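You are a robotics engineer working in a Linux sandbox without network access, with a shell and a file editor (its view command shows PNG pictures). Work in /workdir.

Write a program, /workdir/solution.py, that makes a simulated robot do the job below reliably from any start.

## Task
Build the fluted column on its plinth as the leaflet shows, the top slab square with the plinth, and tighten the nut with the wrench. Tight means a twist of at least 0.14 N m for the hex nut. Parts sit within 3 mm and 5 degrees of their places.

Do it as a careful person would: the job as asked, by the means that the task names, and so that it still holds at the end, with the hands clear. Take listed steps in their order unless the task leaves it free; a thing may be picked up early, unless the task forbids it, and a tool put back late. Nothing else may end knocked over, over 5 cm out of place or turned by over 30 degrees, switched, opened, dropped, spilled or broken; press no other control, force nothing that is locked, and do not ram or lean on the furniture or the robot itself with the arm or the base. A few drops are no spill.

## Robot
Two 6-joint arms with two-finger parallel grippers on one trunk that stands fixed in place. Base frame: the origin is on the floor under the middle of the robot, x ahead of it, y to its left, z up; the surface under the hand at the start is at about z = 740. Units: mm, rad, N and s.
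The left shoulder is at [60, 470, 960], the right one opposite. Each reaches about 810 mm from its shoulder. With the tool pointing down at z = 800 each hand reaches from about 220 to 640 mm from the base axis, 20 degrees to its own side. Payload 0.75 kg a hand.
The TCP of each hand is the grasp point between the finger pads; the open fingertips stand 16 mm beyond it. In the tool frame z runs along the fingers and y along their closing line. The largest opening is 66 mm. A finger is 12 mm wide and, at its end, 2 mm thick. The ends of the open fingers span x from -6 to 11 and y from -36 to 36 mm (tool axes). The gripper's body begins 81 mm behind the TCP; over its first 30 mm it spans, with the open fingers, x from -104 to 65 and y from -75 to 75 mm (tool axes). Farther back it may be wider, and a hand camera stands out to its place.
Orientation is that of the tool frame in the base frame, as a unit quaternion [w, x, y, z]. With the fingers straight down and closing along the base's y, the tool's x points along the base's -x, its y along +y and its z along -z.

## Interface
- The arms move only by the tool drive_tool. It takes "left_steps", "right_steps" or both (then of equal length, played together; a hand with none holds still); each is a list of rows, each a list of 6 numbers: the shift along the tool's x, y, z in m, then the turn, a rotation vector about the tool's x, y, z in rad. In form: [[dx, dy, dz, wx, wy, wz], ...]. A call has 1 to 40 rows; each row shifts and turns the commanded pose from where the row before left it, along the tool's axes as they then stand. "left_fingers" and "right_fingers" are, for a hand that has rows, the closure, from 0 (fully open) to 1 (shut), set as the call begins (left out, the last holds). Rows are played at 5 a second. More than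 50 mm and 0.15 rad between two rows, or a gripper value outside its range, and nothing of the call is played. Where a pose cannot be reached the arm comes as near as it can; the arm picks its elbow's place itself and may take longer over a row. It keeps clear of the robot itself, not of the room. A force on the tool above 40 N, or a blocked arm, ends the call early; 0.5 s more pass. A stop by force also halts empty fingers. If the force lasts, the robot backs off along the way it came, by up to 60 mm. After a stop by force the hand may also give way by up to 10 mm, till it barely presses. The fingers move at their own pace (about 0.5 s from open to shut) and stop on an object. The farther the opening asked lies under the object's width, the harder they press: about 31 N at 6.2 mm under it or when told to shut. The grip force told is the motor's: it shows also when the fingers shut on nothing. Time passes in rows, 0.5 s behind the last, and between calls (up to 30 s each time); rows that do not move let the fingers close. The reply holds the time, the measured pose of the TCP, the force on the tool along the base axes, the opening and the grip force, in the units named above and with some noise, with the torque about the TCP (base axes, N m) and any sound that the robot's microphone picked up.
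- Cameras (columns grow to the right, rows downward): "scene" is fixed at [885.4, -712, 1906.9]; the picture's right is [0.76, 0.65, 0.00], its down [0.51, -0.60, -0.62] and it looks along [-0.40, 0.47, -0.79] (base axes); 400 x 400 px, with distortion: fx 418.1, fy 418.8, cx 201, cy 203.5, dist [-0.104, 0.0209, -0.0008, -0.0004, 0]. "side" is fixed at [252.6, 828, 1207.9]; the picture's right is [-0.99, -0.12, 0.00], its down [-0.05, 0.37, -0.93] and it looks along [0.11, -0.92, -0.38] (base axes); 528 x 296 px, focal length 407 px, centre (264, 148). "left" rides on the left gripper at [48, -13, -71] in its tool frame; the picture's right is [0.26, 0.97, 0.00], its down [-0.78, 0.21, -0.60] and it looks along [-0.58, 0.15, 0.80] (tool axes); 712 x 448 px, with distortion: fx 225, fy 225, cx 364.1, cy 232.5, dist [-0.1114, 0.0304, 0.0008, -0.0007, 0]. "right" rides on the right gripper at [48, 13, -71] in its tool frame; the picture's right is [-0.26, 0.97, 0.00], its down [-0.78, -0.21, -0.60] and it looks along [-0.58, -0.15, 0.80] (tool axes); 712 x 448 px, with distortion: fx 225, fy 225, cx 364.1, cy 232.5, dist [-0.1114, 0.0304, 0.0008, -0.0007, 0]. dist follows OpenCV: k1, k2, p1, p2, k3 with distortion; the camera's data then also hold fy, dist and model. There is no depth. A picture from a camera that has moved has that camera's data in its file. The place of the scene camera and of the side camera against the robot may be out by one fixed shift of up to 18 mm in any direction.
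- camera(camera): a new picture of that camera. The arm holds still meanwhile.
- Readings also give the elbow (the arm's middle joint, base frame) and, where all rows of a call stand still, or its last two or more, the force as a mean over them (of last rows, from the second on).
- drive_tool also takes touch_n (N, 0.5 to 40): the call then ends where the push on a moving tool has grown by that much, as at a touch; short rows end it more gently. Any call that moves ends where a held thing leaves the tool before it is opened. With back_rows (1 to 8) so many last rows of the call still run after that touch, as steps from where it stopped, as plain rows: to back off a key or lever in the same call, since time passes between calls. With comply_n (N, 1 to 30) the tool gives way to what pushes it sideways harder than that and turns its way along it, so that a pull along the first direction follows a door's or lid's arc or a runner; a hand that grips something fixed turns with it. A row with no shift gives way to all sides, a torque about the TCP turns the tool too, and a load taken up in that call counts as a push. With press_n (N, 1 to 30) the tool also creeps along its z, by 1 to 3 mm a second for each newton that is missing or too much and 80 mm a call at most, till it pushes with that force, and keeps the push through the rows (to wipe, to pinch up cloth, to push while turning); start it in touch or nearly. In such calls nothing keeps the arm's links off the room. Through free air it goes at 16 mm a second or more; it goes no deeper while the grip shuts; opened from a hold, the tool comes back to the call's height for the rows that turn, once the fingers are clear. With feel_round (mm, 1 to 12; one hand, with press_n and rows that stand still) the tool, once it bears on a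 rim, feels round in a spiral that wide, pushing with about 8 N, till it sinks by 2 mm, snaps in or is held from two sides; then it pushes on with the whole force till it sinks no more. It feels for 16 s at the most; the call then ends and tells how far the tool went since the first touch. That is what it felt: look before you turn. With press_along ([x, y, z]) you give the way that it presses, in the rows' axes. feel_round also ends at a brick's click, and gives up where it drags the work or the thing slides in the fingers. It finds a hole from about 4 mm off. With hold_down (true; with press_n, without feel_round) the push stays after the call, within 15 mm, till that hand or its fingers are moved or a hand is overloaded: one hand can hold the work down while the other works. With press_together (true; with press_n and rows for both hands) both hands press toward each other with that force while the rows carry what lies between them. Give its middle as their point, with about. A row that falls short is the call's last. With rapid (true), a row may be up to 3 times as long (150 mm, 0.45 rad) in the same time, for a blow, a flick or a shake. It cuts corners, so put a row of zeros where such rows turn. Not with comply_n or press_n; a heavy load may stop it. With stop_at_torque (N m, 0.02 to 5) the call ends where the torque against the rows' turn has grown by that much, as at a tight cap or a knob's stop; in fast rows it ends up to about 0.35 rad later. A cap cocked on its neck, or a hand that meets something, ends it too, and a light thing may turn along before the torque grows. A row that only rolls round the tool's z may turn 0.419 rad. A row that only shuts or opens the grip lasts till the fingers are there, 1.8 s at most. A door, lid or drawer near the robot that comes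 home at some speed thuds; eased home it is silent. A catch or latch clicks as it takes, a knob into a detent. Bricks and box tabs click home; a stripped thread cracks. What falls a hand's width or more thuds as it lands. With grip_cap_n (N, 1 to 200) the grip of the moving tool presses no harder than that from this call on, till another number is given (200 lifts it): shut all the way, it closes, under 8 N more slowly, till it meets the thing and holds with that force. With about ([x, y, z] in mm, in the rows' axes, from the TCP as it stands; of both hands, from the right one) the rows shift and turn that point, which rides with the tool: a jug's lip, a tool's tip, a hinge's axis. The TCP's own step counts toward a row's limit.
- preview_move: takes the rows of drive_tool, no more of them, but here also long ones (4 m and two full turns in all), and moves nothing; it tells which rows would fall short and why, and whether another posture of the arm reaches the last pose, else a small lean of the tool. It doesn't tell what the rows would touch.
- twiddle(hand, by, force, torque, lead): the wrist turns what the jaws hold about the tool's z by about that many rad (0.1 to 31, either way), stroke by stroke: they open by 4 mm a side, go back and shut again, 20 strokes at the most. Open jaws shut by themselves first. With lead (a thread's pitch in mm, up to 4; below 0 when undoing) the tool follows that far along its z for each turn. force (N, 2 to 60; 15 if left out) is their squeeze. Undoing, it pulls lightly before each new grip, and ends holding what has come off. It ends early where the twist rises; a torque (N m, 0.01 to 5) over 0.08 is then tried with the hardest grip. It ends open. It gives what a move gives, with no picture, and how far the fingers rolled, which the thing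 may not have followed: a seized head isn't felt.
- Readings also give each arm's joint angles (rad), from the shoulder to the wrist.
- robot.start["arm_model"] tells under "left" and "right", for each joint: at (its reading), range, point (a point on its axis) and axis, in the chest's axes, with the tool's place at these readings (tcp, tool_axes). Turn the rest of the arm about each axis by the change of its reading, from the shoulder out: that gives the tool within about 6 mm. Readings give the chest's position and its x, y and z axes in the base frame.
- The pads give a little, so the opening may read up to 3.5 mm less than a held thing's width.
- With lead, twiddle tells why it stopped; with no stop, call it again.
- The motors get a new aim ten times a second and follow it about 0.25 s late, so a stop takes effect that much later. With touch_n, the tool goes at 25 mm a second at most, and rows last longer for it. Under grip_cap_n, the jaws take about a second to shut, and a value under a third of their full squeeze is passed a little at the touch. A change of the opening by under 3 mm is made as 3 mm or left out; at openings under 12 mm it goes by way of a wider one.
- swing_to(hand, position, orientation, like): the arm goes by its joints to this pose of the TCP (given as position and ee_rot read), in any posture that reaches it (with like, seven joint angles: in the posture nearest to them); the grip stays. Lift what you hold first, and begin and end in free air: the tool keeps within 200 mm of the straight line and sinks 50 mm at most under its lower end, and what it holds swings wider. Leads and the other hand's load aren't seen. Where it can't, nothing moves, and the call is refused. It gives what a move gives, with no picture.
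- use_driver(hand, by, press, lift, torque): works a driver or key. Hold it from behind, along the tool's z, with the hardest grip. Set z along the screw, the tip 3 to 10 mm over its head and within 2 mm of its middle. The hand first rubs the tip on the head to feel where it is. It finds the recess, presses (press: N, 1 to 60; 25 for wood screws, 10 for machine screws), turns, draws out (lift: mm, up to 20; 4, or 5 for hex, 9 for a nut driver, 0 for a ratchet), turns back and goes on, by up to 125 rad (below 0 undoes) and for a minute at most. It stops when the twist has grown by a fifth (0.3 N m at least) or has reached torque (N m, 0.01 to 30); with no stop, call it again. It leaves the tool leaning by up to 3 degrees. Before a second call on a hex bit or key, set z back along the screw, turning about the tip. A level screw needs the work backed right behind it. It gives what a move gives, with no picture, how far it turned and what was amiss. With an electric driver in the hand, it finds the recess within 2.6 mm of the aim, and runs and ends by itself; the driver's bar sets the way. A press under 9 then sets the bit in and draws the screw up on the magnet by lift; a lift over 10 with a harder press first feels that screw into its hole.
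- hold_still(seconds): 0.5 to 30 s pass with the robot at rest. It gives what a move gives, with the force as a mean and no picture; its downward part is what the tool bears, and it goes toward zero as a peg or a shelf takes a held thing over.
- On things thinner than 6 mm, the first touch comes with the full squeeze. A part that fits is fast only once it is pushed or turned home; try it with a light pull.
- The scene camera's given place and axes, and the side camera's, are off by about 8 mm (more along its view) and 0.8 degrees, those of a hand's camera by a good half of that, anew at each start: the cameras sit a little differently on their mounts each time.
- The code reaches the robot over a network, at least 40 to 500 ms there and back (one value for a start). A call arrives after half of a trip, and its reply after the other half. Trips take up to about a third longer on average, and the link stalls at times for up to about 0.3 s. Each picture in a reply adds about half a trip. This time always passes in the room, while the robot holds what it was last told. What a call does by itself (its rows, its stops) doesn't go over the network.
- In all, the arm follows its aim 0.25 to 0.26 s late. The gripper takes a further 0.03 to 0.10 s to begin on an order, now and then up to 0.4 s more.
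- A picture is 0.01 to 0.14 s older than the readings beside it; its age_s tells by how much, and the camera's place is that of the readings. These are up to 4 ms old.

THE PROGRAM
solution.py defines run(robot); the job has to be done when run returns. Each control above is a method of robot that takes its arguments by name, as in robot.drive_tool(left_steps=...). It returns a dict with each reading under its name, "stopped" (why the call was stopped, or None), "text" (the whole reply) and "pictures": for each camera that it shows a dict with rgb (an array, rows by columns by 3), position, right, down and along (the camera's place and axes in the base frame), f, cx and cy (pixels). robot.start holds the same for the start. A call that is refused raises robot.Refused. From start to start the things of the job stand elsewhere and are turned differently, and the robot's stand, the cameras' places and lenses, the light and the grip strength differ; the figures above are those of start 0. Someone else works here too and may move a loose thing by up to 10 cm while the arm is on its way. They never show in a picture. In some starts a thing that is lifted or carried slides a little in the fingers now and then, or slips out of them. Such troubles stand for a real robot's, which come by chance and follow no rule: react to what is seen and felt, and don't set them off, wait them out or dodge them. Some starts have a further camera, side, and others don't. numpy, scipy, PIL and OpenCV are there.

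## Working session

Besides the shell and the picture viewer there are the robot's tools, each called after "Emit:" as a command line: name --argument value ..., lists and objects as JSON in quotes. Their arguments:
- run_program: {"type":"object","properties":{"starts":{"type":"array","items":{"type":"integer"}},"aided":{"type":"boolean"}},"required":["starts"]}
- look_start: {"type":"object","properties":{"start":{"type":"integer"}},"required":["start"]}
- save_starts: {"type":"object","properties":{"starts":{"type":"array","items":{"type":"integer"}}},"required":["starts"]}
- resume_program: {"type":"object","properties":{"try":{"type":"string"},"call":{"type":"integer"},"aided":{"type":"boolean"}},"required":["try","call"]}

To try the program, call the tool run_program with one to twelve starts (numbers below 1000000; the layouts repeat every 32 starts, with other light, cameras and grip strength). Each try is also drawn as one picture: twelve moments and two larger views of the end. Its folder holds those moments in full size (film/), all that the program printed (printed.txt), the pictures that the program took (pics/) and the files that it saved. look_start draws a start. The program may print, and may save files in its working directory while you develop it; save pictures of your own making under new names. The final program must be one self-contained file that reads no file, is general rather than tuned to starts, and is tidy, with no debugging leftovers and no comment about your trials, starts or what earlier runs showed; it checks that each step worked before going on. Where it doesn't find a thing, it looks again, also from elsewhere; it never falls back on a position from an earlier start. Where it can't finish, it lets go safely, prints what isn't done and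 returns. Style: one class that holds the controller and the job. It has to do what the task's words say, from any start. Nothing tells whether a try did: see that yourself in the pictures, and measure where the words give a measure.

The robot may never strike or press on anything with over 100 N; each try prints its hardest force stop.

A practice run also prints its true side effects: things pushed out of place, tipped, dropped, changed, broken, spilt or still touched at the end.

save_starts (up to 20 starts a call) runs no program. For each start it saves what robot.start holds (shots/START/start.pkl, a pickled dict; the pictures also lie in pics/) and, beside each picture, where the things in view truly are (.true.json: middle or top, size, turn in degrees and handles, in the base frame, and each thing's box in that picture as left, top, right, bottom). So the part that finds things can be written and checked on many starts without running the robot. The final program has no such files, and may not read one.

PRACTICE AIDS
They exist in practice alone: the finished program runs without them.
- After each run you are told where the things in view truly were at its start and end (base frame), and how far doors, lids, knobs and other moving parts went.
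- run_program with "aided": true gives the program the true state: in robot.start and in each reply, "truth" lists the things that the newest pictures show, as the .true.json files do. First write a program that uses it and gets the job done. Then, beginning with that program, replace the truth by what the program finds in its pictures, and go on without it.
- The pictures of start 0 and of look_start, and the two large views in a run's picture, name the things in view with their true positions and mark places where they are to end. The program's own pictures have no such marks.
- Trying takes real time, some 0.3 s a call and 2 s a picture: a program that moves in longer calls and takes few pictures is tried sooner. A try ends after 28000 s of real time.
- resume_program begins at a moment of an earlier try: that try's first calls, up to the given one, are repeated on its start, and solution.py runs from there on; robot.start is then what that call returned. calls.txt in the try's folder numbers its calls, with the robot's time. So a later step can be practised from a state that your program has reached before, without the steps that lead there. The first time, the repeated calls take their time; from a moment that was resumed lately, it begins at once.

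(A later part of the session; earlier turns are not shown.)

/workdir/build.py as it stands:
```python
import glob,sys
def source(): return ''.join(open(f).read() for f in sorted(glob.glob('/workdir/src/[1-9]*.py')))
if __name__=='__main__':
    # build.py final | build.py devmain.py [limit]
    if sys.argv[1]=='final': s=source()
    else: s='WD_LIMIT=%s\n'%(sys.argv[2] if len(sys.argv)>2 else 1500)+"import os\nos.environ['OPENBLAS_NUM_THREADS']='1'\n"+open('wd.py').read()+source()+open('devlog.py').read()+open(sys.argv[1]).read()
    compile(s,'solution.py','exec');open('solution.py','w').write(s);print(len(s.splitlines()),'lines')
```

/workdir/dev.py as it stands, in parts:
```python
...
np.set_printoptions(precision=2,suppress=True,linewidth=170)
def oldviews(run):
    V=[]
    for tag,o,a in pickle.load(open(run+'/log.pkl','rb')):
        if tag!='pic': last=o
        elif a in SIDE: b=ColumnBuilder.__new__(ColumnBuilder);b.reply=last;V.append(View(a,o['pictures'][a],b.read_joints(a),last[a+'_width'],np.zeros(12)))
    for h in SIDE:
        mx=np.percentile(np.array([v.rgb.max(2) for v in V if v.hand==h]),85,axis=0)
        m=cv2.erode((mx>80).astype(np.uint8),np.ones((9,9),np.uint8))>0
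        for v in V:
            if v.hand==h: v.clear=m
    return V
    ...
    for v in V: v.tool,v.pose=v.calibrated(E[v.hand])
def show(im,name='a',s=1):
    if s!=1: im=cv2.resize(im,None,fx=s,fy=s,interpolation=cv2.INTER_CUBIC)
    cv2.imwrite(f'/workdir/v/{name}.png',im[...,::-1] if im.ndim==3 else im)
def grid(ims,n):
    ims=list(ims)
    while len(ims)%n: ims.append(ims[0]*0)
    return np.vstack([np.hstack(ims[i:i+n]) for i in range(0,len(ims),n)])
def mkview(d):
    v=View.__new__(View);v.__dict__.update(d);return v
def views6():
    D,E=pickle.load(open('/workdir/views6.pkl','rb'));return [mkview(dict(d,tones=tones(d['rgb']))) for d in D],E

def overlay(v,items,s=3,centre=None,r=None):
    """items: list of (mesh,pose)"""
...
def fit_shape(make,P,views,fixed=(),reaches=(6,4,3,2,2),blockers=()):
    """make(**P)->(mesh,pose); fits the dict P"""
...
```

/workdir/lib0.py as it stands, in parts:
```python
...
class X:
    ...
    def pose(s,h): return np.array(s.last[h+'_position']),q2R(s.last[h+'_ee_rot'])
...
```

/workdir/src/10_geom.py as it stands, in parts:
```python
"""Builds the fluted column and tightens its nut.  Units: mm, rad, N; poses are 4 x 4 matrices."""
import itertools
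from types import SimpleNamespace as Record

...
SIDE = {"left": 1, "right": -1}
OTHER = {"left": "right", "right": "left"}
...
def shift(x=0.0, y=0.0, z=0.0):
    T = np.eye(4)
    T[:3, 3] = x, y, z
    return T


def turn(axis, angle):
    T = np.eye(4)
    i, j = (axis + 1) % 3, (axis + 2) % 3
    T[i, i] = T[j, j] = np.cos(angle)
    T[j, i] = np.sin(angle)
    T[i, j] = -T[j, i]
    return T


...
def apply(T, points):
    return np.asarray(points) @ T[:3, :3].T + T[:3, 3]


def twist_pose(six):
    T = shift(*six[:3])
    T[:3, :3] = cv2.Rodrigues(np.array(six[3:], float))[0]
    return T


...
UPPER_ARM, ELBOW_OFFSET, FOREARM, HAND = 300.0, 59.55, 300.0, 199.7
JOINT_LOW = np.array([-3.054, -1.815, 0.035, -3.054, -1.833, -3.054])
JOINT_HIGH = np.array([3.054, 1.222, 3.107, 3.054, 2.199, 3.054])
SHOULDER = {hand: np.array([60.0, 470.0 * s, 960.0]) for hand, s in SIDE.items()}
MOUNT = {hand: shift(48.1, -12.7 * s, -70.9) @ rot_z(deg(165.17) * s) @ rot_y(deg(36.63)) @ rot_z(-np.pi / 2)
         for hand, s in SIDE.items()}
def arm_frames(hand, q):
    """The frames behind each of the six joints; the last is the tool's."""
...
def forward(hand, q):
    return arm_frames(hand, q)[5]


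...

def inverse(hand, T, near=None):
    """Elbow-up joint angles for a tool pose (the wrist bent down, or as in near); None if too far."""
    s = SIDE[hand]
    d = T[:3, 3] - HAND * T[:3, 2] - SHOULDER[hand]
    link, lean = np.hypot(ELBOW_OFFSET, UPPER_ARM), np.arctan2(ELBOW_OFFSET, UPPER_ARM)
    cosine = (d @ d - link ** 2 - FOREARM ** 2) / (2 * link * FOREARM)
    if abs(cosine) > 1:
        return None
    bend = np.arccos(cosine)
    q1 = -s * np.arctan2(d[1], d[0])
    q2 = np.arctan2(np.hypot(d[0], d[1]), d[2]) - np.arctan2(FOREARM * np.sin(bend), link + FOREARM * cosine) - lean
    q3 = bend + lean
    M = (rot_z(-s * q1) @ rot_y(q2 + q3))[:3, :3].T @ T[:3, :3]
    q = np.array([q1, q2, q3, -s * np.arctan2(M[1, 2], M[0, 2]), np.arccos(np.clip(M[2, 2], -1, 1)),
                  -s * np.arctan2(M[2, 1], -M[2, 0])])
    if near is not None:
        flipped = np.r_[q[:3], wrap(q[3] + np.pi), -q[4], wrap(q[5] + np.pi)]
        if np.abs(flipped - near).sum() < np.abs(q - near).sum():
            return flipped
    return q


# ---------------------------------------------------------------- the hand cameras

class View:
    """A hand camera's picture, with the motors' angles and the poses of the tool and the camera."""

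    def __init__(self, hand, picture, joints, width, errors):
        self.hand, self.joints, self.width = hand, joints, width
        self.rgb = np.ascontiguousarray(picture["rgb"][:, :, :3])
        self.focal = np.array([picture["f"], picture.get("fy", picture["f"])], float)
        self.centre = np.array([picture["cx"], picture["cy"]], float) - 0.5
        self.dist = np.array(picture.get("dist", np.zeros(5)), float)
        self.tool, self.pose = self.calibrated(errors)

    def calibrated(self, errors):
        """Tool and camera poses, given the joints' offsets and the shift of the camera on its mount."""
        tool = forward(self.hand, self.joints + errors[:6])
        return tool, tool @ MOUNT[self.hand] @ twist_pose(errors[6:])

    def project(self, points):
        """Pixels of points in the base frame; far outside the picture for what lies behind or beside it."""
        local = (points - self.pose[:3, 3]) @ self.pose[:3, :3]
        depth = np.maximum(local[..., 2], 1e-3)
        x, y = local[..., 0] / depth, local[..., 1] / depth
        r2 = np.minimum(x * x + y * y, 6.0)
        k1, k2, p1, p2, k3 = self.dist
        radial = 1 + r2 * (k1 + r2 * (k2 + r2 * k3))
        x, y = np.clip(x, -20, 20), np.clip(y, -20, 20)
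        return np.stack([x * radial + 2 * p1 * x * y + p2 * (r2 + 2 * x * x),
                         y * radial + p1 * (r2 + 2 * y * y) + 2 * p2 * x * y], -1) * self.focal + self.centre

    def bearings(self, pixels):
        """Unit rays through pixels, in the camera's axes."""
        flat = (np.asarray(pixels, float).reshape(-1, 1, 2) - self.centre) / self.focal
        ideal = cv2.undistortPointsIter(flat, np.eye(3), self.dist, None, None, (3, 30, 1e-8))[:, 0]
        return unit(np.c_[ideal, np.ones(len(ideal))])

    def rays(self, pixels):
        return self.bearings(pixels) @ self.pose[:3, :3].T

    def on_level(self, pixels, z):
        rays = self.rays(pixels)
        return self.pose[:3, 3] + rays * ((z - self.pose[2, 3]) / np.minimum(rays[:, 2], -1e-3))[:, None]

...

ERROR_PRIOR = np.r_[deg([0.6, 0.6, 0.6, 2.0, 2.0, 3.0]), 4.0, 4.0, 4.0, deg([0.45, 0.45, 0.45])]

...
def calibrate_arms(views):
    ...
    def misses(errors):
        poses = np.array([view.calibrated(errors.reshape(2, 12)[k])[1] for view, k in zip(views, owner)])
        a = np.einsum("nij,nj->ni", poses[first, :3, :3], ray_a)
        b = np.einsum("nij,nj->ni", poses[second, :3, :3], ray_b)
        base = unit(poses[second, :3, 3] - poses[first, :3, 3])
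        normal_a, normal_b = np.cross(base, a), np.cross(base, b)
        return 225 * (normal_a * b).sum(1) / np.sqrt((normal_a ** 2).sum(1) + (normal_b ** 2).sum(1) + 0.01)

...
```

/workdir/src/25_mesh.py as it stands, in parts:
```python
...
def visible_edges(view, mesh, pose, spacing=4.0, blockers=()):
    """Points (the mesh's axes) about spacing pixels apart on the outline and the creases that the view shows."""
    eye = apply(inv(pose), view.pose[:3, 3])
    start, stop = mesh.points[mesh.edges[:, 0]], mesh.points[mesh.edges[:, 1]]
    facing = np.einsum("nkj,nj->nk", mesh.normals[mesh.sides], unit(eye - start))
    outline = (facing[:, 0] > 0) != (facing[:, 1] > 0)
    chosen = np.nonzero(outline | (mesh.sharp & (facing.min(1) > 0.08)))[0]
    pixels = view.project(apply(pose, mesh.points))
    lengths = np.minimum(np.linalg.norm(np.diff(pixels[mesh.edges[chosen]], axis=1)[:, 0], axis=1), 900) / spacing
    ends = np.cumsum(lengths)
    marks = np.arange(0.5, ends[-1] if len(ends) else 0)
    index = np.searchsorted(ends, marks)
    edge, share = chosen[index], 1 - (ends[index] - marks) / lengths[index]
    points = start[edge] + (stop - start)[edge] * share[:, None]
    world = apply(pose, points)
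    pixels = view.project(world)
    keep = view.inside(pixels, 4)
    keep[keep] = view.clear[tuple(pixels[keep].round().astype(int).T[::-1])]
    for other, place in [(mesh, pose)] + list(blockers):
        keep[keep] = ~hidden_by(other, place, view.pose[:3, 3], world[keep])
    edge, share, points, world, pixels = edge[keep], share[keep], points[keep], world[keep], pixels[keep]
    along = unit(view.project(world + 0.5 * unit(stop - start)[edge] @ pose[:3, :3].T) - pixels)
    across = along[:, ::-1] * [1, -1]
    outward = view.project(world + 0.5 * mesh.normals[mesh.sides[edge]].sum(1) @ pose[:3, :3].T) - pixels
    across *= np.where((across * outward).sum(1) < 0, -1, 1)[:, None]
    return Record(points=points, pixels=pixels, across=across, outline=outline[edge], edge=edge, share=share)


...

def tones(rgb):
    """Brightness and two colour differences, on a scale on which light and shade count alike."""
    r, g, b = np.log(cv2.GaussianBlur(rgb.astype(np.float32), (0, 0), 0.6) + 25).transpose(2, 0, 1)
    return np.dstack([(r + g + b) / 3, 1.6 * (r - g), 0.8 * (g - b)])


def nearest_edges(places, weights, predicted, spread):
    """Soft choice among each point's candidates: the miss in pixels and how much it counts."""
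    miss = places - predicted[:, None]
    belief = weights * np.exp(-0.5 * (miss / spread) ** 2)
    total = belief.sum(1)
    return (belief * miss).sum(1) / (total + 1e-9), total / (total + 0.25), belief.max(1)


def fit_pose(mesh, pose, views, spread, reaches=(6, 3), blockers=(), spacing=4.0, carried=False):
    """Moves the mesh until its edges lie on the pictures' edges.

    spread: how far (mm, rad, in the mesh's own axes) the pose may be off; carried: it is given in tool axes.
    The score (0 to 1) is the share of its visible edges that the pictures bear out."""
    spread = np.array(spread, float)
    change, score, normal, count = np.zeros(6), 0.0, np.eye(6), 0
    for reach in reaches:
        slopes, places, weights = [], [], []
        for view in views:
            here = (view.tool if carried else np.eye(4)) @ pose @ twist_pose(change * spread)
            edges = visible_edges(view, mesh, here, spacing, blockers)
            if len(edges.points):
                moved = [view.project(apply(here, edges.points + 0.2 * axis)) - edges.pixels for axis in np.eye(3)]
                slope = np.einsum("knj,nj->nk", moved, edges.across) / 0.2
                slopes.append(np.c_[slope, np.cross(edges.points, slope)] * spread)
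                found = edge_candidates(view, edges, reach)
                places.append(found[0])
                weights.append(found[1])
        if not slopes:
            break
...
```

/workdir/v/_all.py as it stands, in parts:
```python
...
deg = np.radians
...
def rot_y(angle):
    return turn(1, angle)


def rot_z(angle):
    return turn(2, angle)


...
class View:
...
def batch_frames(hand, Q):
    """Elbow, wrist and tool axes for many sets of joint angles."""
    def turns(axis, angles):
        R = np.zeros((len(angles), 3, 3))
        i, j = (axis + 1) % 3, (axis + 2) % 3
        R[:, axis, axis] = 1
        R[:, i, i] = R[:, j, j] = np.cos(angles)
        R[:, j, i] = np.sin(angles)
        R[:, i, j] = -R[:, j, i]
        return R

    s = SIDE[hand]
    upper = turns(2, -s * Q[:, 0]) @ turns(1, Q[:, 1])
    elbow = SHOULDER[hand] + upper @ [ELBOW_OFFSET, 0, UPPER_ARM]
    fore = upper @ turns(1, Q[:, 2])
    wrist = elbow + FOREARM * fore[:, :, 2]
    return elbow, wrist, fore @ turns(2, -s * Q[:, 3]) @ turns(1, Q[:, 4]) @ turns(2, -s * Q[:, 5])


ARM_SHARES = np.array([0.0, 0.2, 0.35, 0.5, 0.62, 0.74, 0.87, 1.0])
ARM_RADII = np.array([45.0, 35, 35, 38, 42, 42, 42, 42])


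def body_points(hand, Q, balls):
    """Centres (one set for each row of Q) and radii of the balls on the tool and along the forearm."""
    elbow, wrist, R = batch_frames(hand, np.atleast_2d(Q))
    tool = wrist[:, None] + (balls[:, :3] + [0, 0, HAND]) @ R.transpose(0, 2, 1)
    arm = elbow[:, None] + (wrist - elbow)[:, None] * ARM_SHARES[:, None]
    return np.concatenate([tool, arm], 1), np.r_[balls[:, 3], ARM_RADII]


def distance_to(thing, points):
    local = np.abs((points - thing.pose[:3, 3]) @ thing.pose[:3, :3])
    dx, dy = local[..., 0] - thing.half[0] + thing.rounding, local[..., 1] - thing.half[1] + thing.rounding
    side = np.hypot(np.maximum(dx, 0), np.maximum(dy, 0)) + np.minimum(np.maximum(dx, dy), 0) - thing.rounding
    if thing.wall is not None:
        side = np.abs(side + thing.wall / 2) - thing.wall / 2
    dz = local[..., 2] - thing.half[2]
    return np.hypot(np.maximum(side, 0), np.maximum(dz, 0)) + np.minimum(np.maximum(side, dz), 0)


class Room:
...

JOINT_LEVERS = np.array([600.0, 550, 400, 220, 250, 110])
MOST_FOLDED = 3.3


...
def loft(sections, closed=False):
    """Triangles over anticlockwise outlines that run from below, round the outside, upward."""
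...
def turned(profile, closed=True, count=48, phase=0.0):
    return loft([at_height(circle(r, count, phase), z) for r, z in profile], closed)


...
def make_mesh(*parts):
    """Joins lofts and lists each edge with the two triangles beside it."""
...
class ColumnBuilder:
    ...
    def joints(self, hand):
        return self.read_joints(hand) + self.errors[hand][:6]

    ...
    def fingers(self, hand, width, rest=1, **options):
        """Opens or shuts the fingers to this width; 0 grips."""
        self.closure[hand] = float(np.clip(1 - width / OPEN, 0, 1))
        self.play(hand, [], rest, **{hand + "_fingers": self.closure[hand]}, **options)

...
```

View /workdir/v/a.png

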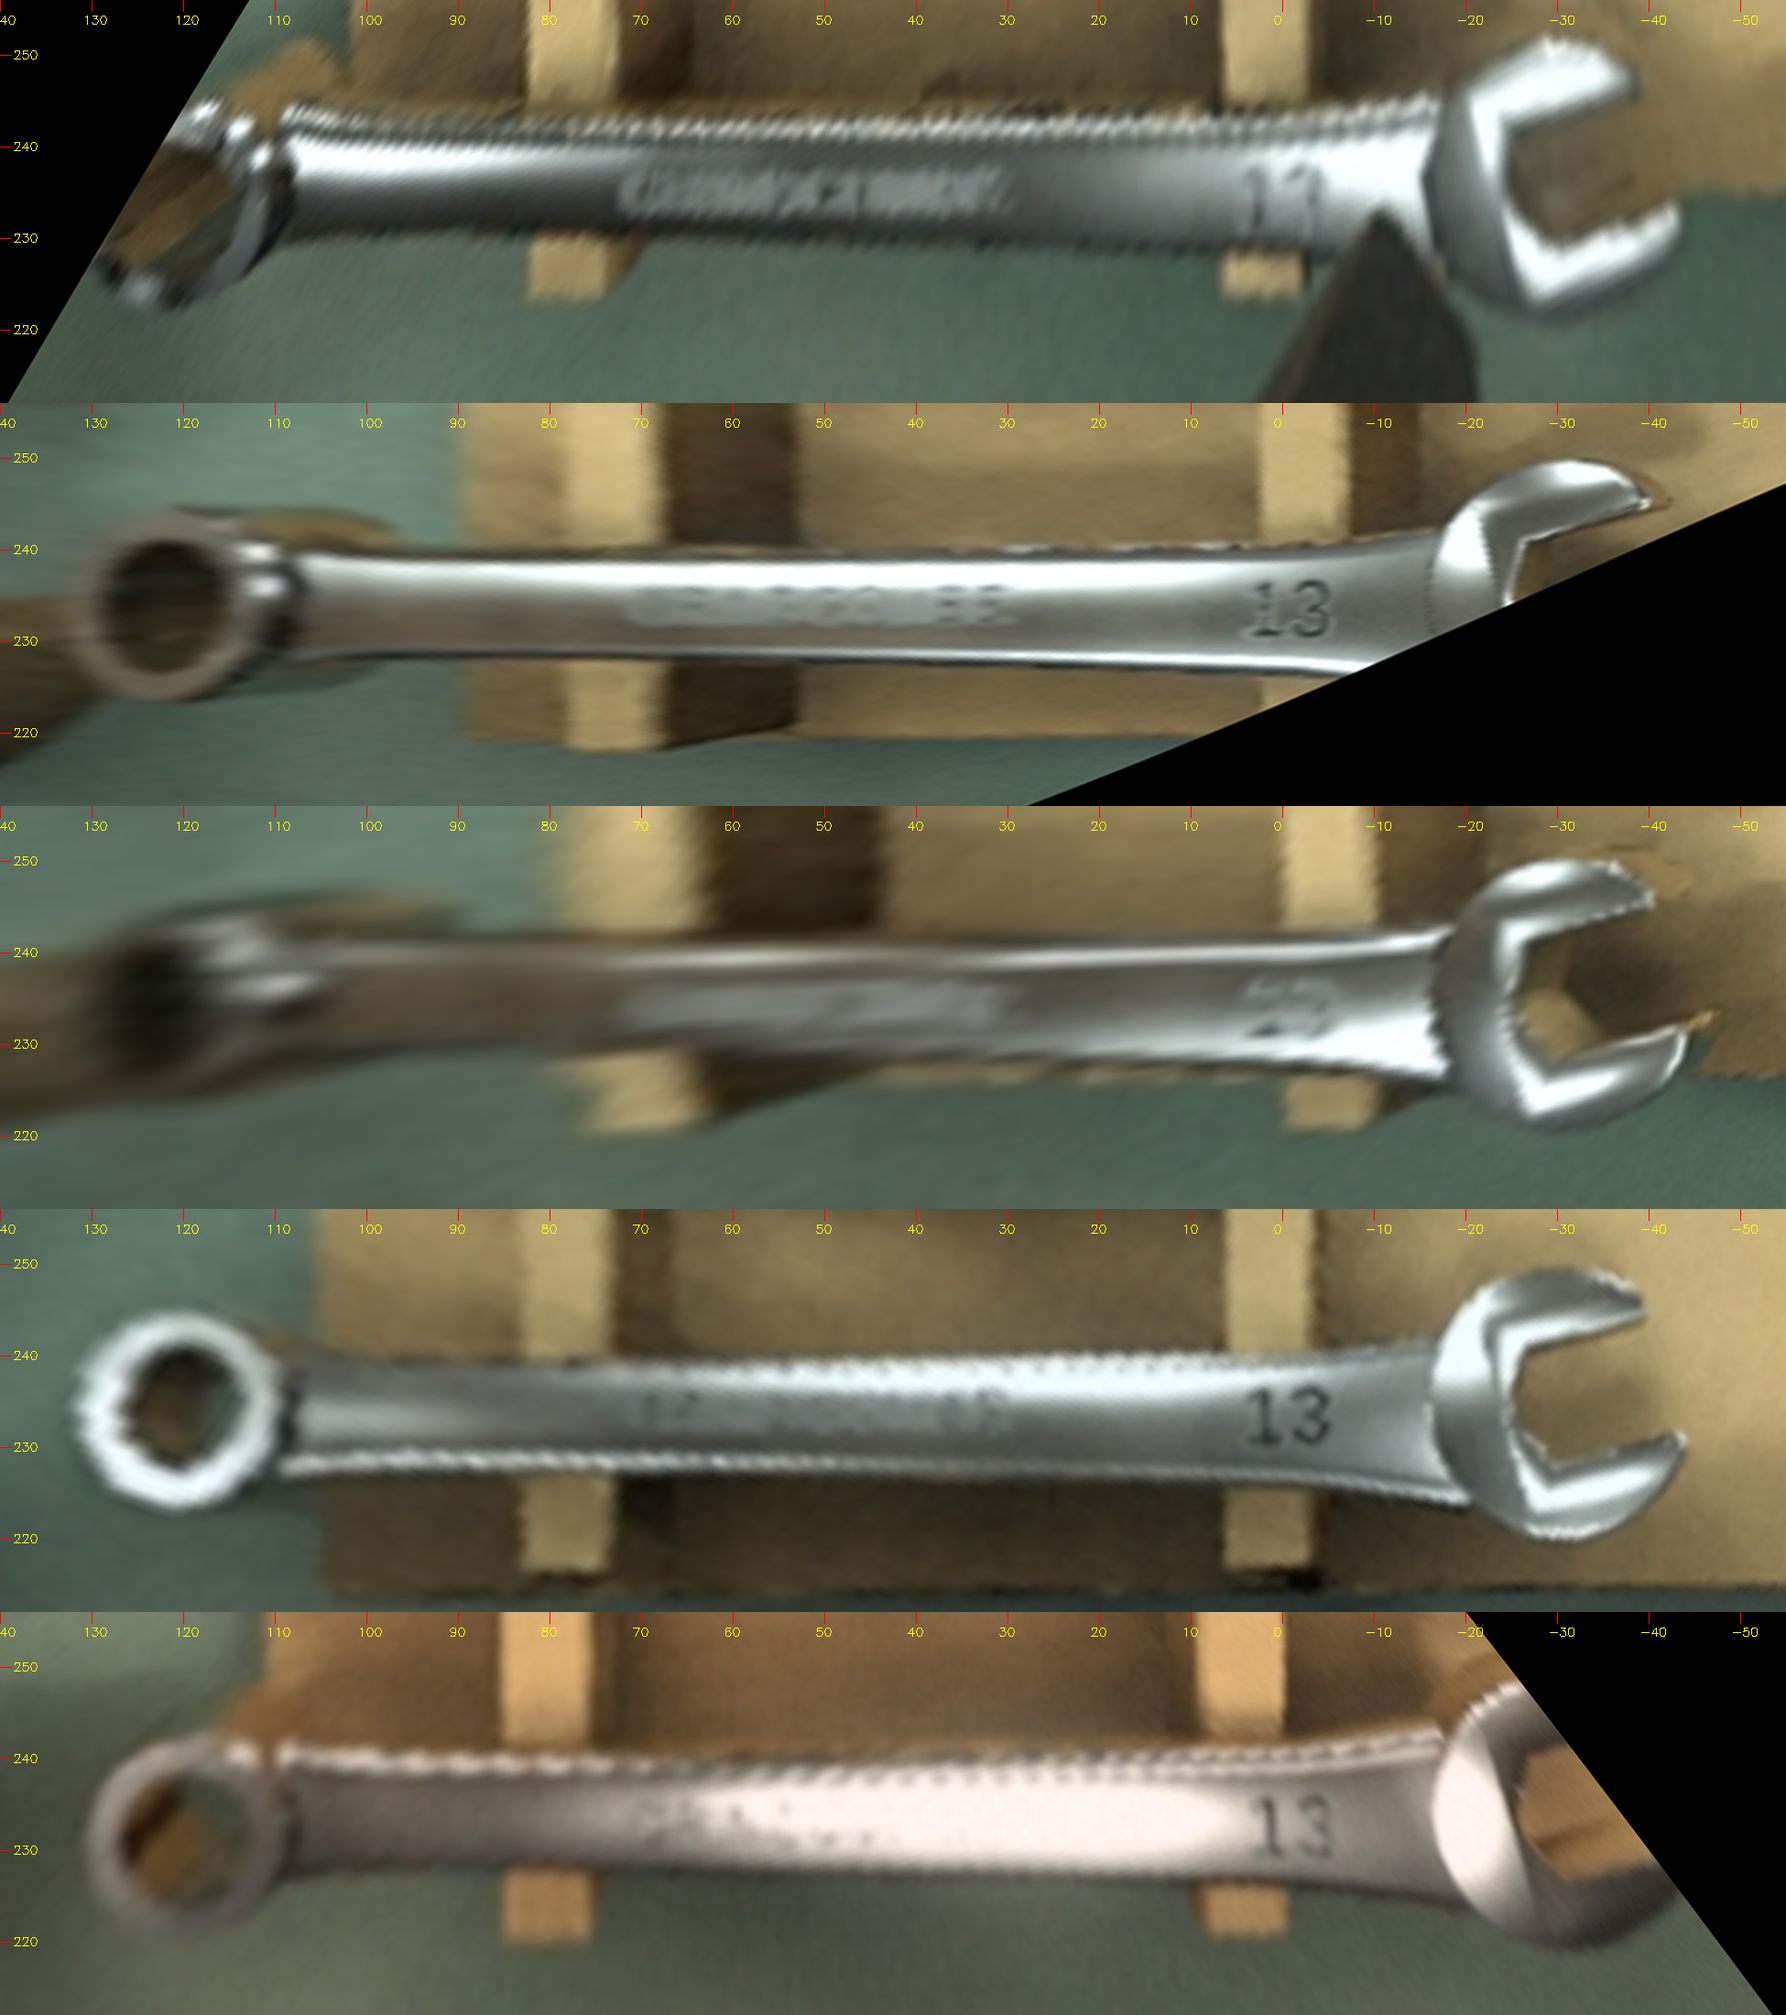

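View /workdir/v/b.png

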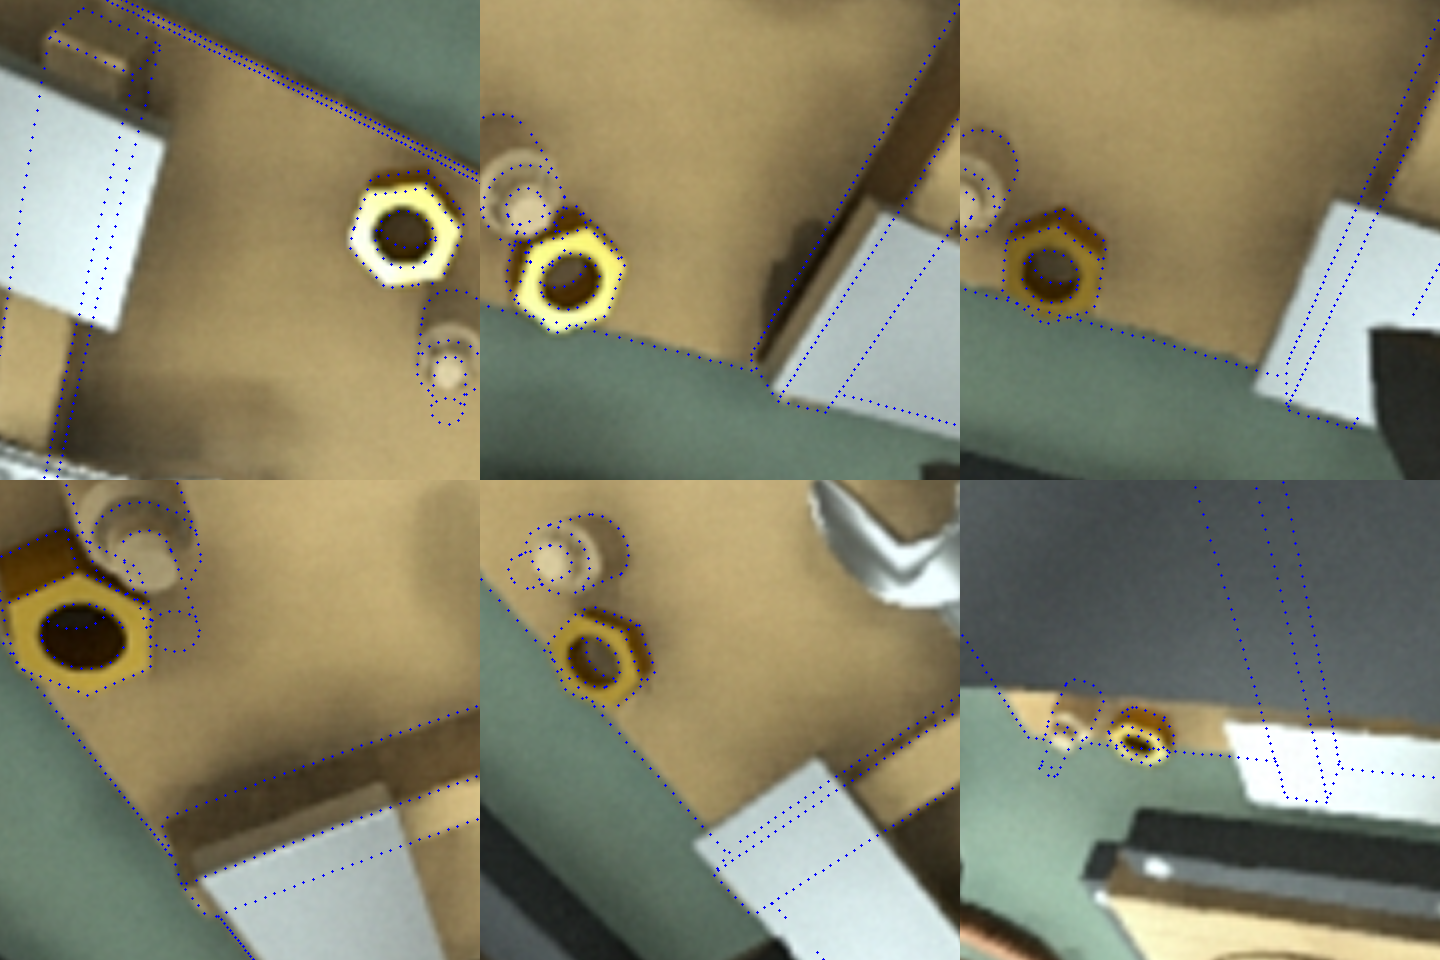

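```bash
cd /workdir
python3 - <<'E'
import re
s=open('src/10_geom.py').read()
a=s.index('def inverse(');b=s.index('# ---------------------------------------------------------------- the hand cameras')
s=s[:a]+'''def turns(axis, angles):
    R = np.zeros((len(angles), 3, 3))
    i, j = (axis + 1) % 3, (axis + 2) % 3
    R[:, axis, axis] = 1
    R[:, i, i] = R[:, j, j] = np.cos(angles)
    R[:, j, i] = np.sin(angles)
    R[:, i, j] = -R[:, j, i]
    return R


def inverse(hand, poses):
    """Joint angles (elbow up, wrist bent forward) for one tool pose or a stack of them; NaN where too far."""
    s, T = SIDE[hand], np.reshape(poses, (-1, 4, 4))
    x, y, z = (T[:, :3, 3] - HAND * T[:, :3, 2] - SHOULDER[hand]).T
    link, lean = np.hypot(ELBOW_OFFSET, UPPER_ARM), np.arctan2(ELBOW_OFFSET, UPPER_ARM)
    cosine = (x * x + y * y + z * z - link ** 2 - FOREARM ** 2) / (2 * link * FOREARM)
    bend = np.arccos(np.where(np.abs(cosine) <= 1, cosine, np.nan))
    q1, q3 = -s * np.arctan2(y, x), bend + lean
    q2 = np.arctan2(np.hypot(x, y), z) - np.arctan2(FOREARM * np.sin(bend), link + FOREARM * cosine) - lean
    M = turns(1, -q2 - q3) @ turns(2, s * q1) @ T[:, :3, :3]
    Q = np.c_[q1, q2, q3, -s * np.arctan2(M[:, 1, 2], M[:, 0, 2]), np.arccos(np.clip(M[:, 2, 2], -1, 1)),
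              -s * np.arctan2(M[:, 2, 1], -M[:, 2, 0])]
    return Q.reshape(np.shape(poses)[:-2] + (6,))


def ease(Q):
    """How far (rad) the arm is from its limits, from being stretched or folded up, and from a straight wrist."""
    spare = np.minimum(Q - JOINT_LOW, JOINT_HIGH - Q).min(-1) - 0.05
    posture = np.minimum(np.minimum(Q[..., 2] - 0.36, MOST_FOLDED - Q[..., 2] + Q[..., 1]), Q[..., 4] - 0.17)
    return np.nan_to_num(np.minimum(spare, posture), nan=-1.0)


def ease_along(Q):
    """The least ease along ways of joint angles (last but one axis); -1 where the wrist would have to jump."""
    jump = np.nan_to_num(np.abs(np.diff(Q, axis=-2))).max((-1, -2), initial=0)
    return np.where(jump > 0.9, -1.0, ease(Q).min(-1))


'''+s[b:]
s=s.replace('''SHOULDER = {hand''','''JOINT_LEVERS = np.array([600.0, 550, 400, 220, 250, 110])
MOST_FOLDED = 3.2
SHOULDER = {hand''')
s=s.replace('''def turn(axis, angle):
    T = np.eye(4)
    i, j = (axis + 1) % 3, (axis + 2) % 3
    T[i, i] = T[j, j] = np.cos(angle)
    T[j, i] = np.sin(angle)
    T[i, j] = -T[j, i]
    return T
''','''def turn(axis, angle):
    T = np.eye(4)
    i, j = (axis + 1) % 3, (axis + 2) % 3
    T[i, i] = T[j, j] = np.cos(angle)
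    T[j, i] = np.sin(angle)
    T[i, j] = -T[j, i]
    return T
''')
a=s.index('class View:');b=s.index('    def calibrated(')
s=s[:a]+'''class View:
    """A hand camera's picture, with both arms' motor angles and openings at that time."""

    def __init__(self, hand, picture, joints, widths, errors):
        self.hand, self.joints, self.widths = hand, joints, widths
        self.rgb = np.ascontiguousarray(picture["rgb"][:, :, :3])
        self.focal = np.array([picture["f"], picture.get("fy", picture["f"])], float)
        self.centre = np.array([picture["cx"], picture["cy"]], float) - 0.5
        self.dist = np.array(picture.get("dist", np.zeros(5)), float)
        self.adopt(errors)

    def adopt(self, errors):
        """Works out where the tools and the camera were, and which pixels the own fingers leave clear."""
        self.tools = {hand: forward(hand, self.joints[hand] + errors[hand][:6]) for hand in SIDE}
        self.pose = self.camera_pose(errors[self.hand])
        self.eye = self.pose[:3, 3]
        covered = np.zeros(self.rgb.shape[:2], np.uint8)
        for side in (-1, 1):
            corners = np.array(finger_sections(self.widths[self.hand], side))
            points = apply(self.tools[self.hand], np.linspace(corners[:-1], corners[1:], 8).reshape(-1, 3))
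            pixels = self.project(points[(points - self.eye) @ self.pose[:3, 2] > 2])
            cv2.fillConvexPoly(covered, cv2.convexHull(np.clip(pixels, -3000, 3000).astype(np.int32)), 1)
        rim = 9 if errors[self.hand].any() else 45
        self.clear = cv2.dilate(covered, np.ones((rim, rim), np.uint8)) == 0

    @functools.cached_property
    def tones(self):
        """Brightness and two colour differences, on a scale on which light and shade count alike."""
        r, g, b = np.log(cv2.GaussianBlur(self.rgb.astype(np.float32), (0, 0), 0.6) + 25).transpose(2, 0, 1)
        return np.dstack([(r + g + b) / 3, 1.6 * (r - g), 0.8 * (g - b)])

'''+s[b:]
a=s.index('    def calibrated(');b=s.index('    def project(')
s=s[:a]+'''    def camera_pose(self, errors):
        """The camera's pose, given six offsets of the joints and six of the camera on its mount."""
        return forward(self.hand, self.joints[self.hand] + errors[:6]) @ MOUNT[self.hand] @ twist_pose(errors[6:])

'''+s[b:]
s=s.replace("view.calibrated(errors.reshape(2, 12)[k])[1]","view.camera_pose(errors.reshape(2, 12)[k])")
s=s.replace("import itertools\n","import functools\nimport itertools\n")
s=s.replace("(points - self.pose[:3, 3]) @ self.pose[:3, :3]","(points - self.eye) @ self.pose[:3, :3]")
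a=s.index('    def on_level(');b=s.index('ERROR_PRIOR')
s=s[:a]+'''    def shows(self, pixels, margin=0):
        """Which pixels lie in the picture and clear of the fingers."""
        height, width = self.clear.shape
        u, v = np.moveaxis(np.round(pixels).astype(int), -1, 0)
        inside = (u >= margin) & (u < width - margin) & (v >= margin) & (v < height - margin)
        return inside & self.clear[np.clip(v, 0, height - 1), np.clip(u, 0, width - 1)]


'''+s[b:]
open('src/10_geom.py','w').write(s)
s=open('src/25_mesh.py').read()
a=s.index('def tones(');b=s.index('def nearest_edges')
s=s[:a]+s[b:]
s=s.replace('''    keep = view.inside(pixels, 4)
    keep[keep] = view.clear[tuple(pixels[keep].round().astype(int).T[::-1])]
''','''    keep = view.shows(pixels, 4)
''').replace("view.pose[:3, 3]","view.eye")
s=s.replace("carried=False):","carrier=None):").replace("carried: it is given in tool axes.","with a carrier, it is in that hand's axes.")
s=s.replace('''            here = (view.tool if carried else np.eye(4)) @ pose @ twist_pose(change * spread)
            edges = visible_edges(view, mesh, here, spacing, blockers)
''','''            here = (view.tools[carrier] if carrier else np.eye(4)) @ pose @ twist_pose(change * spread)
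            other = OTHER[view.hand]
            edges = visible_edges(view, mesh, here, spacing, [*blockers, (hand_mesh(round(view.widths[other])), view.tools[other])])
''')
open('src/25_mesh.py','w').write(s)
E
cat > src/15_hand.py <<'E'


# ---------------------------------------------------------------- the gripper's shape

OPEN = 66.0
TIP = np.array([2.7, 0.0, 15.0])
TIP_HALF = 4.3
# Sections of a finger: z, least and greatest x, inner and outer y beyond half the opening.
FINGER = np.array([(-75, -24, 24, 7.5, 27), (-55, -27, 29, 7.5, 27), (-45, -24, 29, 6.3, 25), (-33, -19.5, 20.5, 5, 22),
                   (15, -1.6, 7, 0.2, 1.4)])


def finger_sections(width, side):
    sections = []
    for z, x0, x1, inner, outer in FINGER:
        y0, y1 = sorted((side * (width / 2 + inner), side * (width / 2 + outer)))
        sections.append([(x0, y0, z), (x1, y0, z), (x1, y1, z), (x0, y1, z)])
    return sections


def finger_balls():
    balls = []
    for z, count in (14, 2), (9, 3), (2, 3), (-7, 3), (-19, 3), (-35, 3), (-58, 3):
        x0, x1, inner, outer = (np.interp(z, FINGER[:, 0], column) for column in FINGER.T[1:])
        radius = (outer - inner) * 0.58
        balls += [(x, (inner + outer) / 2, z, radius) for x in np.linspace(x0 + 0.8 * radius, x1 - 0.8 * radius, count)]
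    return np.array(balls)


FINGER_BALLS = finger_balls()
BODY_BALLS = np.array([(x, y, -93, 22) for x in (-11, 11) for y in (-60, -30, 0, 30, 60)]
                      + [(0, y, -128, 38) for y in (-20, 20)] + [(0, 0, -165, 40), (50, -13, -78, 15),
                                                                 (-48, 0, -122, 30), (-82, 0, -118, 34)], float)


def hand_balls(hand, width):
    """Balls (x, y, z and radius, in tool axes) that cover the gripper at this opening."""
    finger = FINGER_BALLS + [0, width / 2, 0, 0]
    return np.vstack([finger, finger * [1, -1, 1, 1], BODY_BALLS * [1, SIDE[hand], 1, 1]])
E
cat > src/20_plan.py <<'E'


# ---------------------------------------------------------------- room for the arms

def solid(pose, half, rounding=0.0, wall=None):
    """An obstacle: a box with rounded upright edges; with wall, only a shell that thick about its sides."""
    return Record(pose=pose, half=np.array(half, float), rounding=rounding, wall=wall)


def moved(solids, pose):
    return [solid(pose @ s.pose, s.half, s.rounding, s.wall) for s in solids]


def distance_to(thing, points):
    local = np.abs((points - thing.pose[:3, 3]) @ thing.pose[:3, :3])
    dx, dy = local[..., 0] - thing.half[0] + thing.rounding, local[..., 1] - thing.half[1] + thing.rounding
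    side = np.hypot(np.maximum(dx, 0), np.maximum(dy, 0)) + np.minimum(np.maximum(dx, dy), 0) - thing.rounding
    if thing.wall is not None:
        side = np.abs(side + thing.wall / 2) - thing.wall / 2
    dz = local[..., 2] - thing.half[2]
    return np.hypot(np.maximum(side, 0), np.maximum(dz, 0)) + np.minimum(np.maximum(side, dz), 0)


def clearances(points, radii, solids, far):
    """How far each ball is from the nearest solid, far at most."""
    flat, radii = points.reshape(-1, 3), np.broadcast_to(radii, points.shape[:-1]).ravel()
    least, x, y, z = np.full(len(flat), float(far)), *flat.T.copy()
    reach = radii + far
    for thing in solids:
        middle, half = thing.pose[:3, 3], np.abs(thing.pose[:3, :3]) @ thing.half
        near = np.nonzero((z - reach < middle[2] + half[2]) & (np.abs(x - middle[0]) < half[0] + reach)
                          & (np.abs(y - middle[1]) < half[1] + reach))[0]
        if len(near):
            least[near] = np.minimum(least[near], distance_to(thing, flat[near]) - radii[near])
    return least.reshape(points.shape[:-1])


def batch_frames(hand, Q):
    """Elbow, wrist and tool axes for many sets of joint angles."""
    s = SIDE[hand]
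    upper = turns(2, -s * Q[:, 0]) @ turns(1, Q[:, 1])
    elbow = SHOULDER[hand] + upper @ [ELBOW_OFFSET, 0, UPPER_ARM]
    fore = upper @ turns(1, Q[:, 2])
    wrist = elbow + FOREARM * fore[:, :, 2]
    return elbow, wrist, fore @ turns(2, -s * Q[:, 3]) @ turns(1, Q[:, 4]) @ turns(2, -s * Q[:, 5])


ARM_SHARES = np.array([0.0, 0.2, 0.35, 0.5, 0.62, 0.74, 0.87, 1.0])
ARM_RADII = np.array([45.0, 35, 35, 38, 42, 42, 42, 42])


def body_points(hand, Q, balls):
    """Centres (one set for each row of Q) and radii of the balls on the tool and along the forearm."""
    elbow, wrist, R = batch_frames(hand, np.atleast_2d(Q))
    tool = wrist[:, None] + (balls[:, :3] + [0, 0, HAND]) @ R.transpose(0, 2, 1)
    arm = elbow[:, None] + (wrist - elbow)[:, None] * ARM_SHARES[:, None]
    return np.concatenate([tool, arm], 1), np.r_[balls[:, 3], ARM_RADII]


def arm_solids(hand, q, width):
    """An arm at these joint angles, as an obstacle for the other."""
    _, upper, elbow, _, _, tool = arm_frames(hand, q)
    return ([solid(upper @ shift(20, 0, 150), (60, 45, 190), 20), solid(elbow @ shift(z=150), (45, 45, 195), 30)]
            + moved([solid(shift(z=-150), (40, 45, 50), 25), solid(shift(z=-92), (30, 78, 20)),
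                     solid(shift(-20, 0, -108), (88, 26, 42)), solid(shift(z=-50), (28, width / 2 + 27, 25)),
                     solid(shift(2, 0, -5), (15, width / 2 + 14, 21))], tool))


class Room:
    """What one arm, with its load, has to keep clear of."""

    def __init__(self, hand, balls, solids):
        self.hand, self.balls = hand, balls
        self.solids = solids + [solid(shift(*SHOULDER[hand] - [0, 0, 60]), (75, 75, 110), 75)]

    def clearance(self, Q, far=45.0):
        """The least distance to anything, at most far, for each set of joint angles."""
        return clearances(*body_points(self.hand, Q, self.balls), self.solids, far).min(1)

    def path(self, start, goal, rng, margin):
        """Waypoints from start to goal; the margin kept dwindles to what the ends have. None if none is found."""
        ends = np.array([start, goal])
        end_points, end_room = body_points(self.hand, ends, self.balls)[0], self.clearance(ends) - 1.0

        def is_free(a, b):
            Q = np.linspace(a, b, int(np.abs(b - a) @ JOINT_LEVERS / 14) + 2)
            for part in (Q[2::4], Q[0::4], Q[1::2]):
                if len(part):
                    points, radii = body_points(self.hand, part, self.balls)
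                    gone = np.linalg.norm(points[:, None] - end_points, axis=3)
                    wanted = np.minimum((end_room[:, None] + 0.2 * np.maximum(gone - 12, 0)).min(1), margin)
                    if (clearances(points, radii, self.solids, margin + 1) < wanted).any():
                        return False
            return (Q[:, 2] - Q[:, 1] < max(MOST_FOLDED, (ends[:, 2] - ends[:, 1]).max() + 0.01)).all()

        if is_free(start, goal):
            return [start, goal]
        trees = [[(start, None)], [(goal, None)]]
        low = np.maximum(ends.min(0) - [0.4, 0.9, 0.7, 0.7, 0.7, 0.5], JOINT_LOW + 0.1)
        high = np.minimum(ends.max(0) + [0.4, 0.2, 0.5, 0.7, 0.7, 0.5], JOINT_HIGH - 0.1)
        low[2], low[4] = max(low[2], 0.45), max(low[4], 0.3)

        def grow(tree, target, stride):
            parent = int(np.argmin(np.abs(np.array([q for q, _ in tree]) - target) @ JOINT_LEVERS))
            q = tree[parent][0]
            step = q + (target - q) * min(1.0, stride / (np.abs(target - q) @ JOINT_LEVERS + 1e-6))
            if not is_free(q, step):
                return False
            tree.append((step, parent))
            return True

        for tree in trees:
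            for lift in [0, -0.15, 0.1, 0, 0, 0], [0, -0.4, 0.2, 0, 0, 0], [0, -0.4, 0.55, 0, 0, 0]:
                grow(tree, np.clip(tree[0][0] + lift, low, high), 1e6)
        for attempt in range(500):
            tree, other = trees[attempt % 2], trees[1 - attempt % 2]
            if ((attempt < 2 or grow(tree, rng.uniform(low, high), rng.choice([60, 200, 600])))
                    and grow(other, tree[-1][0], 1e6)):
                halves = []
                for branch in trees:
                    node, half = len(branch) - 1, []
                    while node is not None:
                        half.append(branch[node][0])
                        node = branch[node][1]
                    halves.append(half)
                return shorten(halves[0][::-1] + halves[1][1:], is_free, rng)
        return None


def shorten(path, is_free, rng):
    for attempt in range(16):
        k = 0
        while attempt % 5 == 0 and k < len(path) - 2:
            if is_free(path[k], path[k + 2]):
                del path[k + 1]
            else:
                k += 1
        if len(path) == 2:
            break
        k, share = rng.integers(1, len(path) - 1), rng.uniform(0.2, 0.8)
        corner = path[k] + (path[k - 1] * share + path[k + 1] * (1 - share) - path[k]) * rng.uniform(0.1, 0.6, 6)
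        if is_free(path[k - 1], corner) and is_free(corner, path[k + 1]):
            path[k] = corner
    return path
E
cat > t11.py <<'E'
from dev import *
V,E=views6();tg=lambda *t:[v for v in V if v.tag in t]
for v in V: print(v.tag,end=' ')
E
python3 - <<'E'
s=open('/workdir/dev.py').read()
a=s.index('def oldviews');b=s.index('def show')
s=s[:a]+s[b:]
s=s.replace("return [mkview(dict(d,tones=tones(d['rgb']))) for d in D],E","return [mkview(dict(d,eye=d['pose'][:3,3],tools={d['hand']:d['tool'],OTHER[d['hand']]:shift(0,0,3000)},widths={h:66 for h in SIDE})) for d in D],E")
open('/workdir/dev.py','w').write(s)
E
cat > t11.py <<'E'
from dev import *
V,E=views6();tg=lambda *t:[v for v in V if v.tag in t]
# trace (y,x) -> spanner frame: origin at nut seat, x out of the jaw's mouth
def loc(p):
    p=np.array(p,float);return np.c_[p@[-0.966,0.259]-92.8, p@[0.259,0.966]-219.45]
print(loc([(-39.4,245),(-37,248),(-32.2,249.4),(-26,248.5),(-20.5,245.3),(-17.3,240),(-16.6,235),(-17.5,229),(-21,224),(-26,221),(-30.6,220),(-37,221.8),(-41.5,226),(-43.9,231.4)]))
print(loc([(-17,241.8),(-17,224.3),(0,240.2),(0,226.5),(50,239.5),(50,227.3),(100,239.7),(100,227.7),(120.5,234)]))
E
python3 t11.py
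```

```text
[[  8.72   7.02]
 [  7.17  10.53]
 [  2.9   13.13]
 [ -3.32  13.87]
 [ -9.46  12.2 ]
 [-13.93   7.91]
 [-15.9    3.26]
 [-16.58  -2.77]
 [-14.5   -8.5 ]
 [-10.44 -12.7 ]
 [ -6.26 -14.86]
 [  0.39 -14.77]
 [  5.82 -11.88]
 [  9.54  -7.29]]
[[ -13.75    9.73]
 [ -18.28   -7.18]
 [ -30.59   12.58]
 [ -34.14   -0.65]
 [ -79.07   24.86]
 [ -82.23   13.07]
 [-127.32   38.  ]
 [-130.43   26.41]
 [-148.6    37.8 ]]
```

```bash
cd /workdir && cat > t11.py <<'E'
from dev import *
V,E=views6();tg=lambda *t:[v for v in V if v.tag in t]
def hand_mesh(w): return make_mesh(*[loft(finger_sections(w,s)) for s in(-1,1)])
def span(x,y,z,yaw,pitch,hh,h0,h1,r0,r1,jaw,thr,ang,off,L,ro,ri,w0,w1,w2,so):
    outer=np.array([(9.4,-7.6),(5.8,-11.9),(0.4,-14.7),(-6.3,-14.8),(-12.5,-10.8),(-16.5,-3),(-15,5.8),(-9.5,12.2),(-3.3,13.9),(2.9,13.1),(7.2,10.5),(8.8,7.5)])[::-1]*so
    inner=np.array([(9,jaw),(6,jaw),(2,jaw),(-2,jaw),(-4.8,jaw),(-thr,2.8),(-thr,-2.8),(-5.2,-jaw),(-3,-jaw),(1,-jaw),(6,-jaw),(9.4,-jaw)])
    head=loft([[(*i,0),(*i,hh),(*o,hh),(*o,0)] for i,o in zip(inner,outer)])
    A=rot_z(deg(ang))@shift(y=off)
    handle=loft([apply(A,[(d,-w,h0),(d,w,h0),(d,w,h1),(d,-w,h1)]) for d,w in((15,w0),(33,w1),(L-10,w2))])
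    p,t=turned([(ri,r0),(ro,r0),(ro,r1),(ri,r1)],count=20)
    return make_mesh(head,handle,(apply(A@shift(L),p),t)),shift(x,y,z)@rot_z(deg(yaw-14.3))@rot_y(deg(pitch))@rot_z(deg(14.3))
P=dict(x=236.1,y=-33,z=754.5,yaw=-75,pitch=0,hh=6,h0=1.5,h1=5.5,r0=0,r1=8,jaw=6.8,thr=7.7,ang=165.7,off=2.2,L=153.4,ro=10.6,ri=7,w0=8.7,w1=6.8,w2=6,so=1)
m,T=span(**P);c=m.points[m.triangles];print('vol',[np.einsum('ij,ij->i',c[a:b,0],np.cross(c[a:b,1],c[a:b,2])).sum()/6 for a,b in((0,92),(92,112),(112,999))])
vs=tg('nut','span','plinth')+V[:9]+V[34:43]
P=fit_shape(span,P,vs,fixed=('pitch','so'),reaches=(4,3,2,2))
show(grid([overlay(v,[span(**P)],3,(235,-5,758),90) for v in vs[:6] ]+[overlay(v,[span(**P)],3,(235,45,758),90) for v in tg('span','nut')[:6] ],4),'b')
E
python3 t11.py
```

```text
vol [np.float64(2258.6700000000005), np.float64(6768.4800000000005), np.float64(1566.3453410877312)]Traceback (most recent call last):
  File "/workdir/t11.py", line 15, in <module>
    P=fit_shape(span,P,vs,fixed=('pitch','so'),reaches=(4,3,2,2))
  File "/workdir/dev.py", line 36, in fit_shape
    A.append(np.array([((pt(*x)-e.pixels)*e.across).sum(1)/0.05 for x in var]).T);a,b=edge_candidates(v,e,reach);pl.append(a);we.append(b)
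                                                                                      ~~~~~~~~~~~~~~~^^^^^^^^^^^
  File "/workdir/v/_all.py", line 596, in edge_candidates
    offsets, change = edge_profiles(view, edges, reach)
                      ~~~~~~~~~~~~~^^^^^^^^^^^^^^^^^^^^
  File "/workdir/v/_all.py", line 589, in edge_profiles
    colour = sum(sample(view.tones, lines + along[:, None] * step) for step in (-1.3, 0, 1.3)) / 3
             ~~~^^^^^^^^^^^^^^^^^^^^^^^^^^^^^^^^^^^^^^^^^^^^^^^^^^^^^^^^^^^^^^^^^^^^^^^^^^^^^^
  File "/workdir/v/_all.py", line 589, in <genexpr>
    colour = sum(sample(view.tones, lines + along[:, None] * step) for step in (-1.3, 0, 1.3)) / 3
                 ~~~~~~^^^^^^^^^^^^^^^^^^^^^^^^^^^^^^^^^^^^^^^^^^^
  File "/workdir/v/_all.py", line 580, in sample
    values = cv2.remap(image, padded, None, cv2.INTER_LINEAR, borderMode=cv2.BORDER_REPLICATE)
cv2.error: OpenCV(4.12.0) /io/opencv/modules/imgproc/src/imgwarp.cpp:694: error: (-215:Assertion failed) !ssize.empty() in function 'remapBilinear'
```

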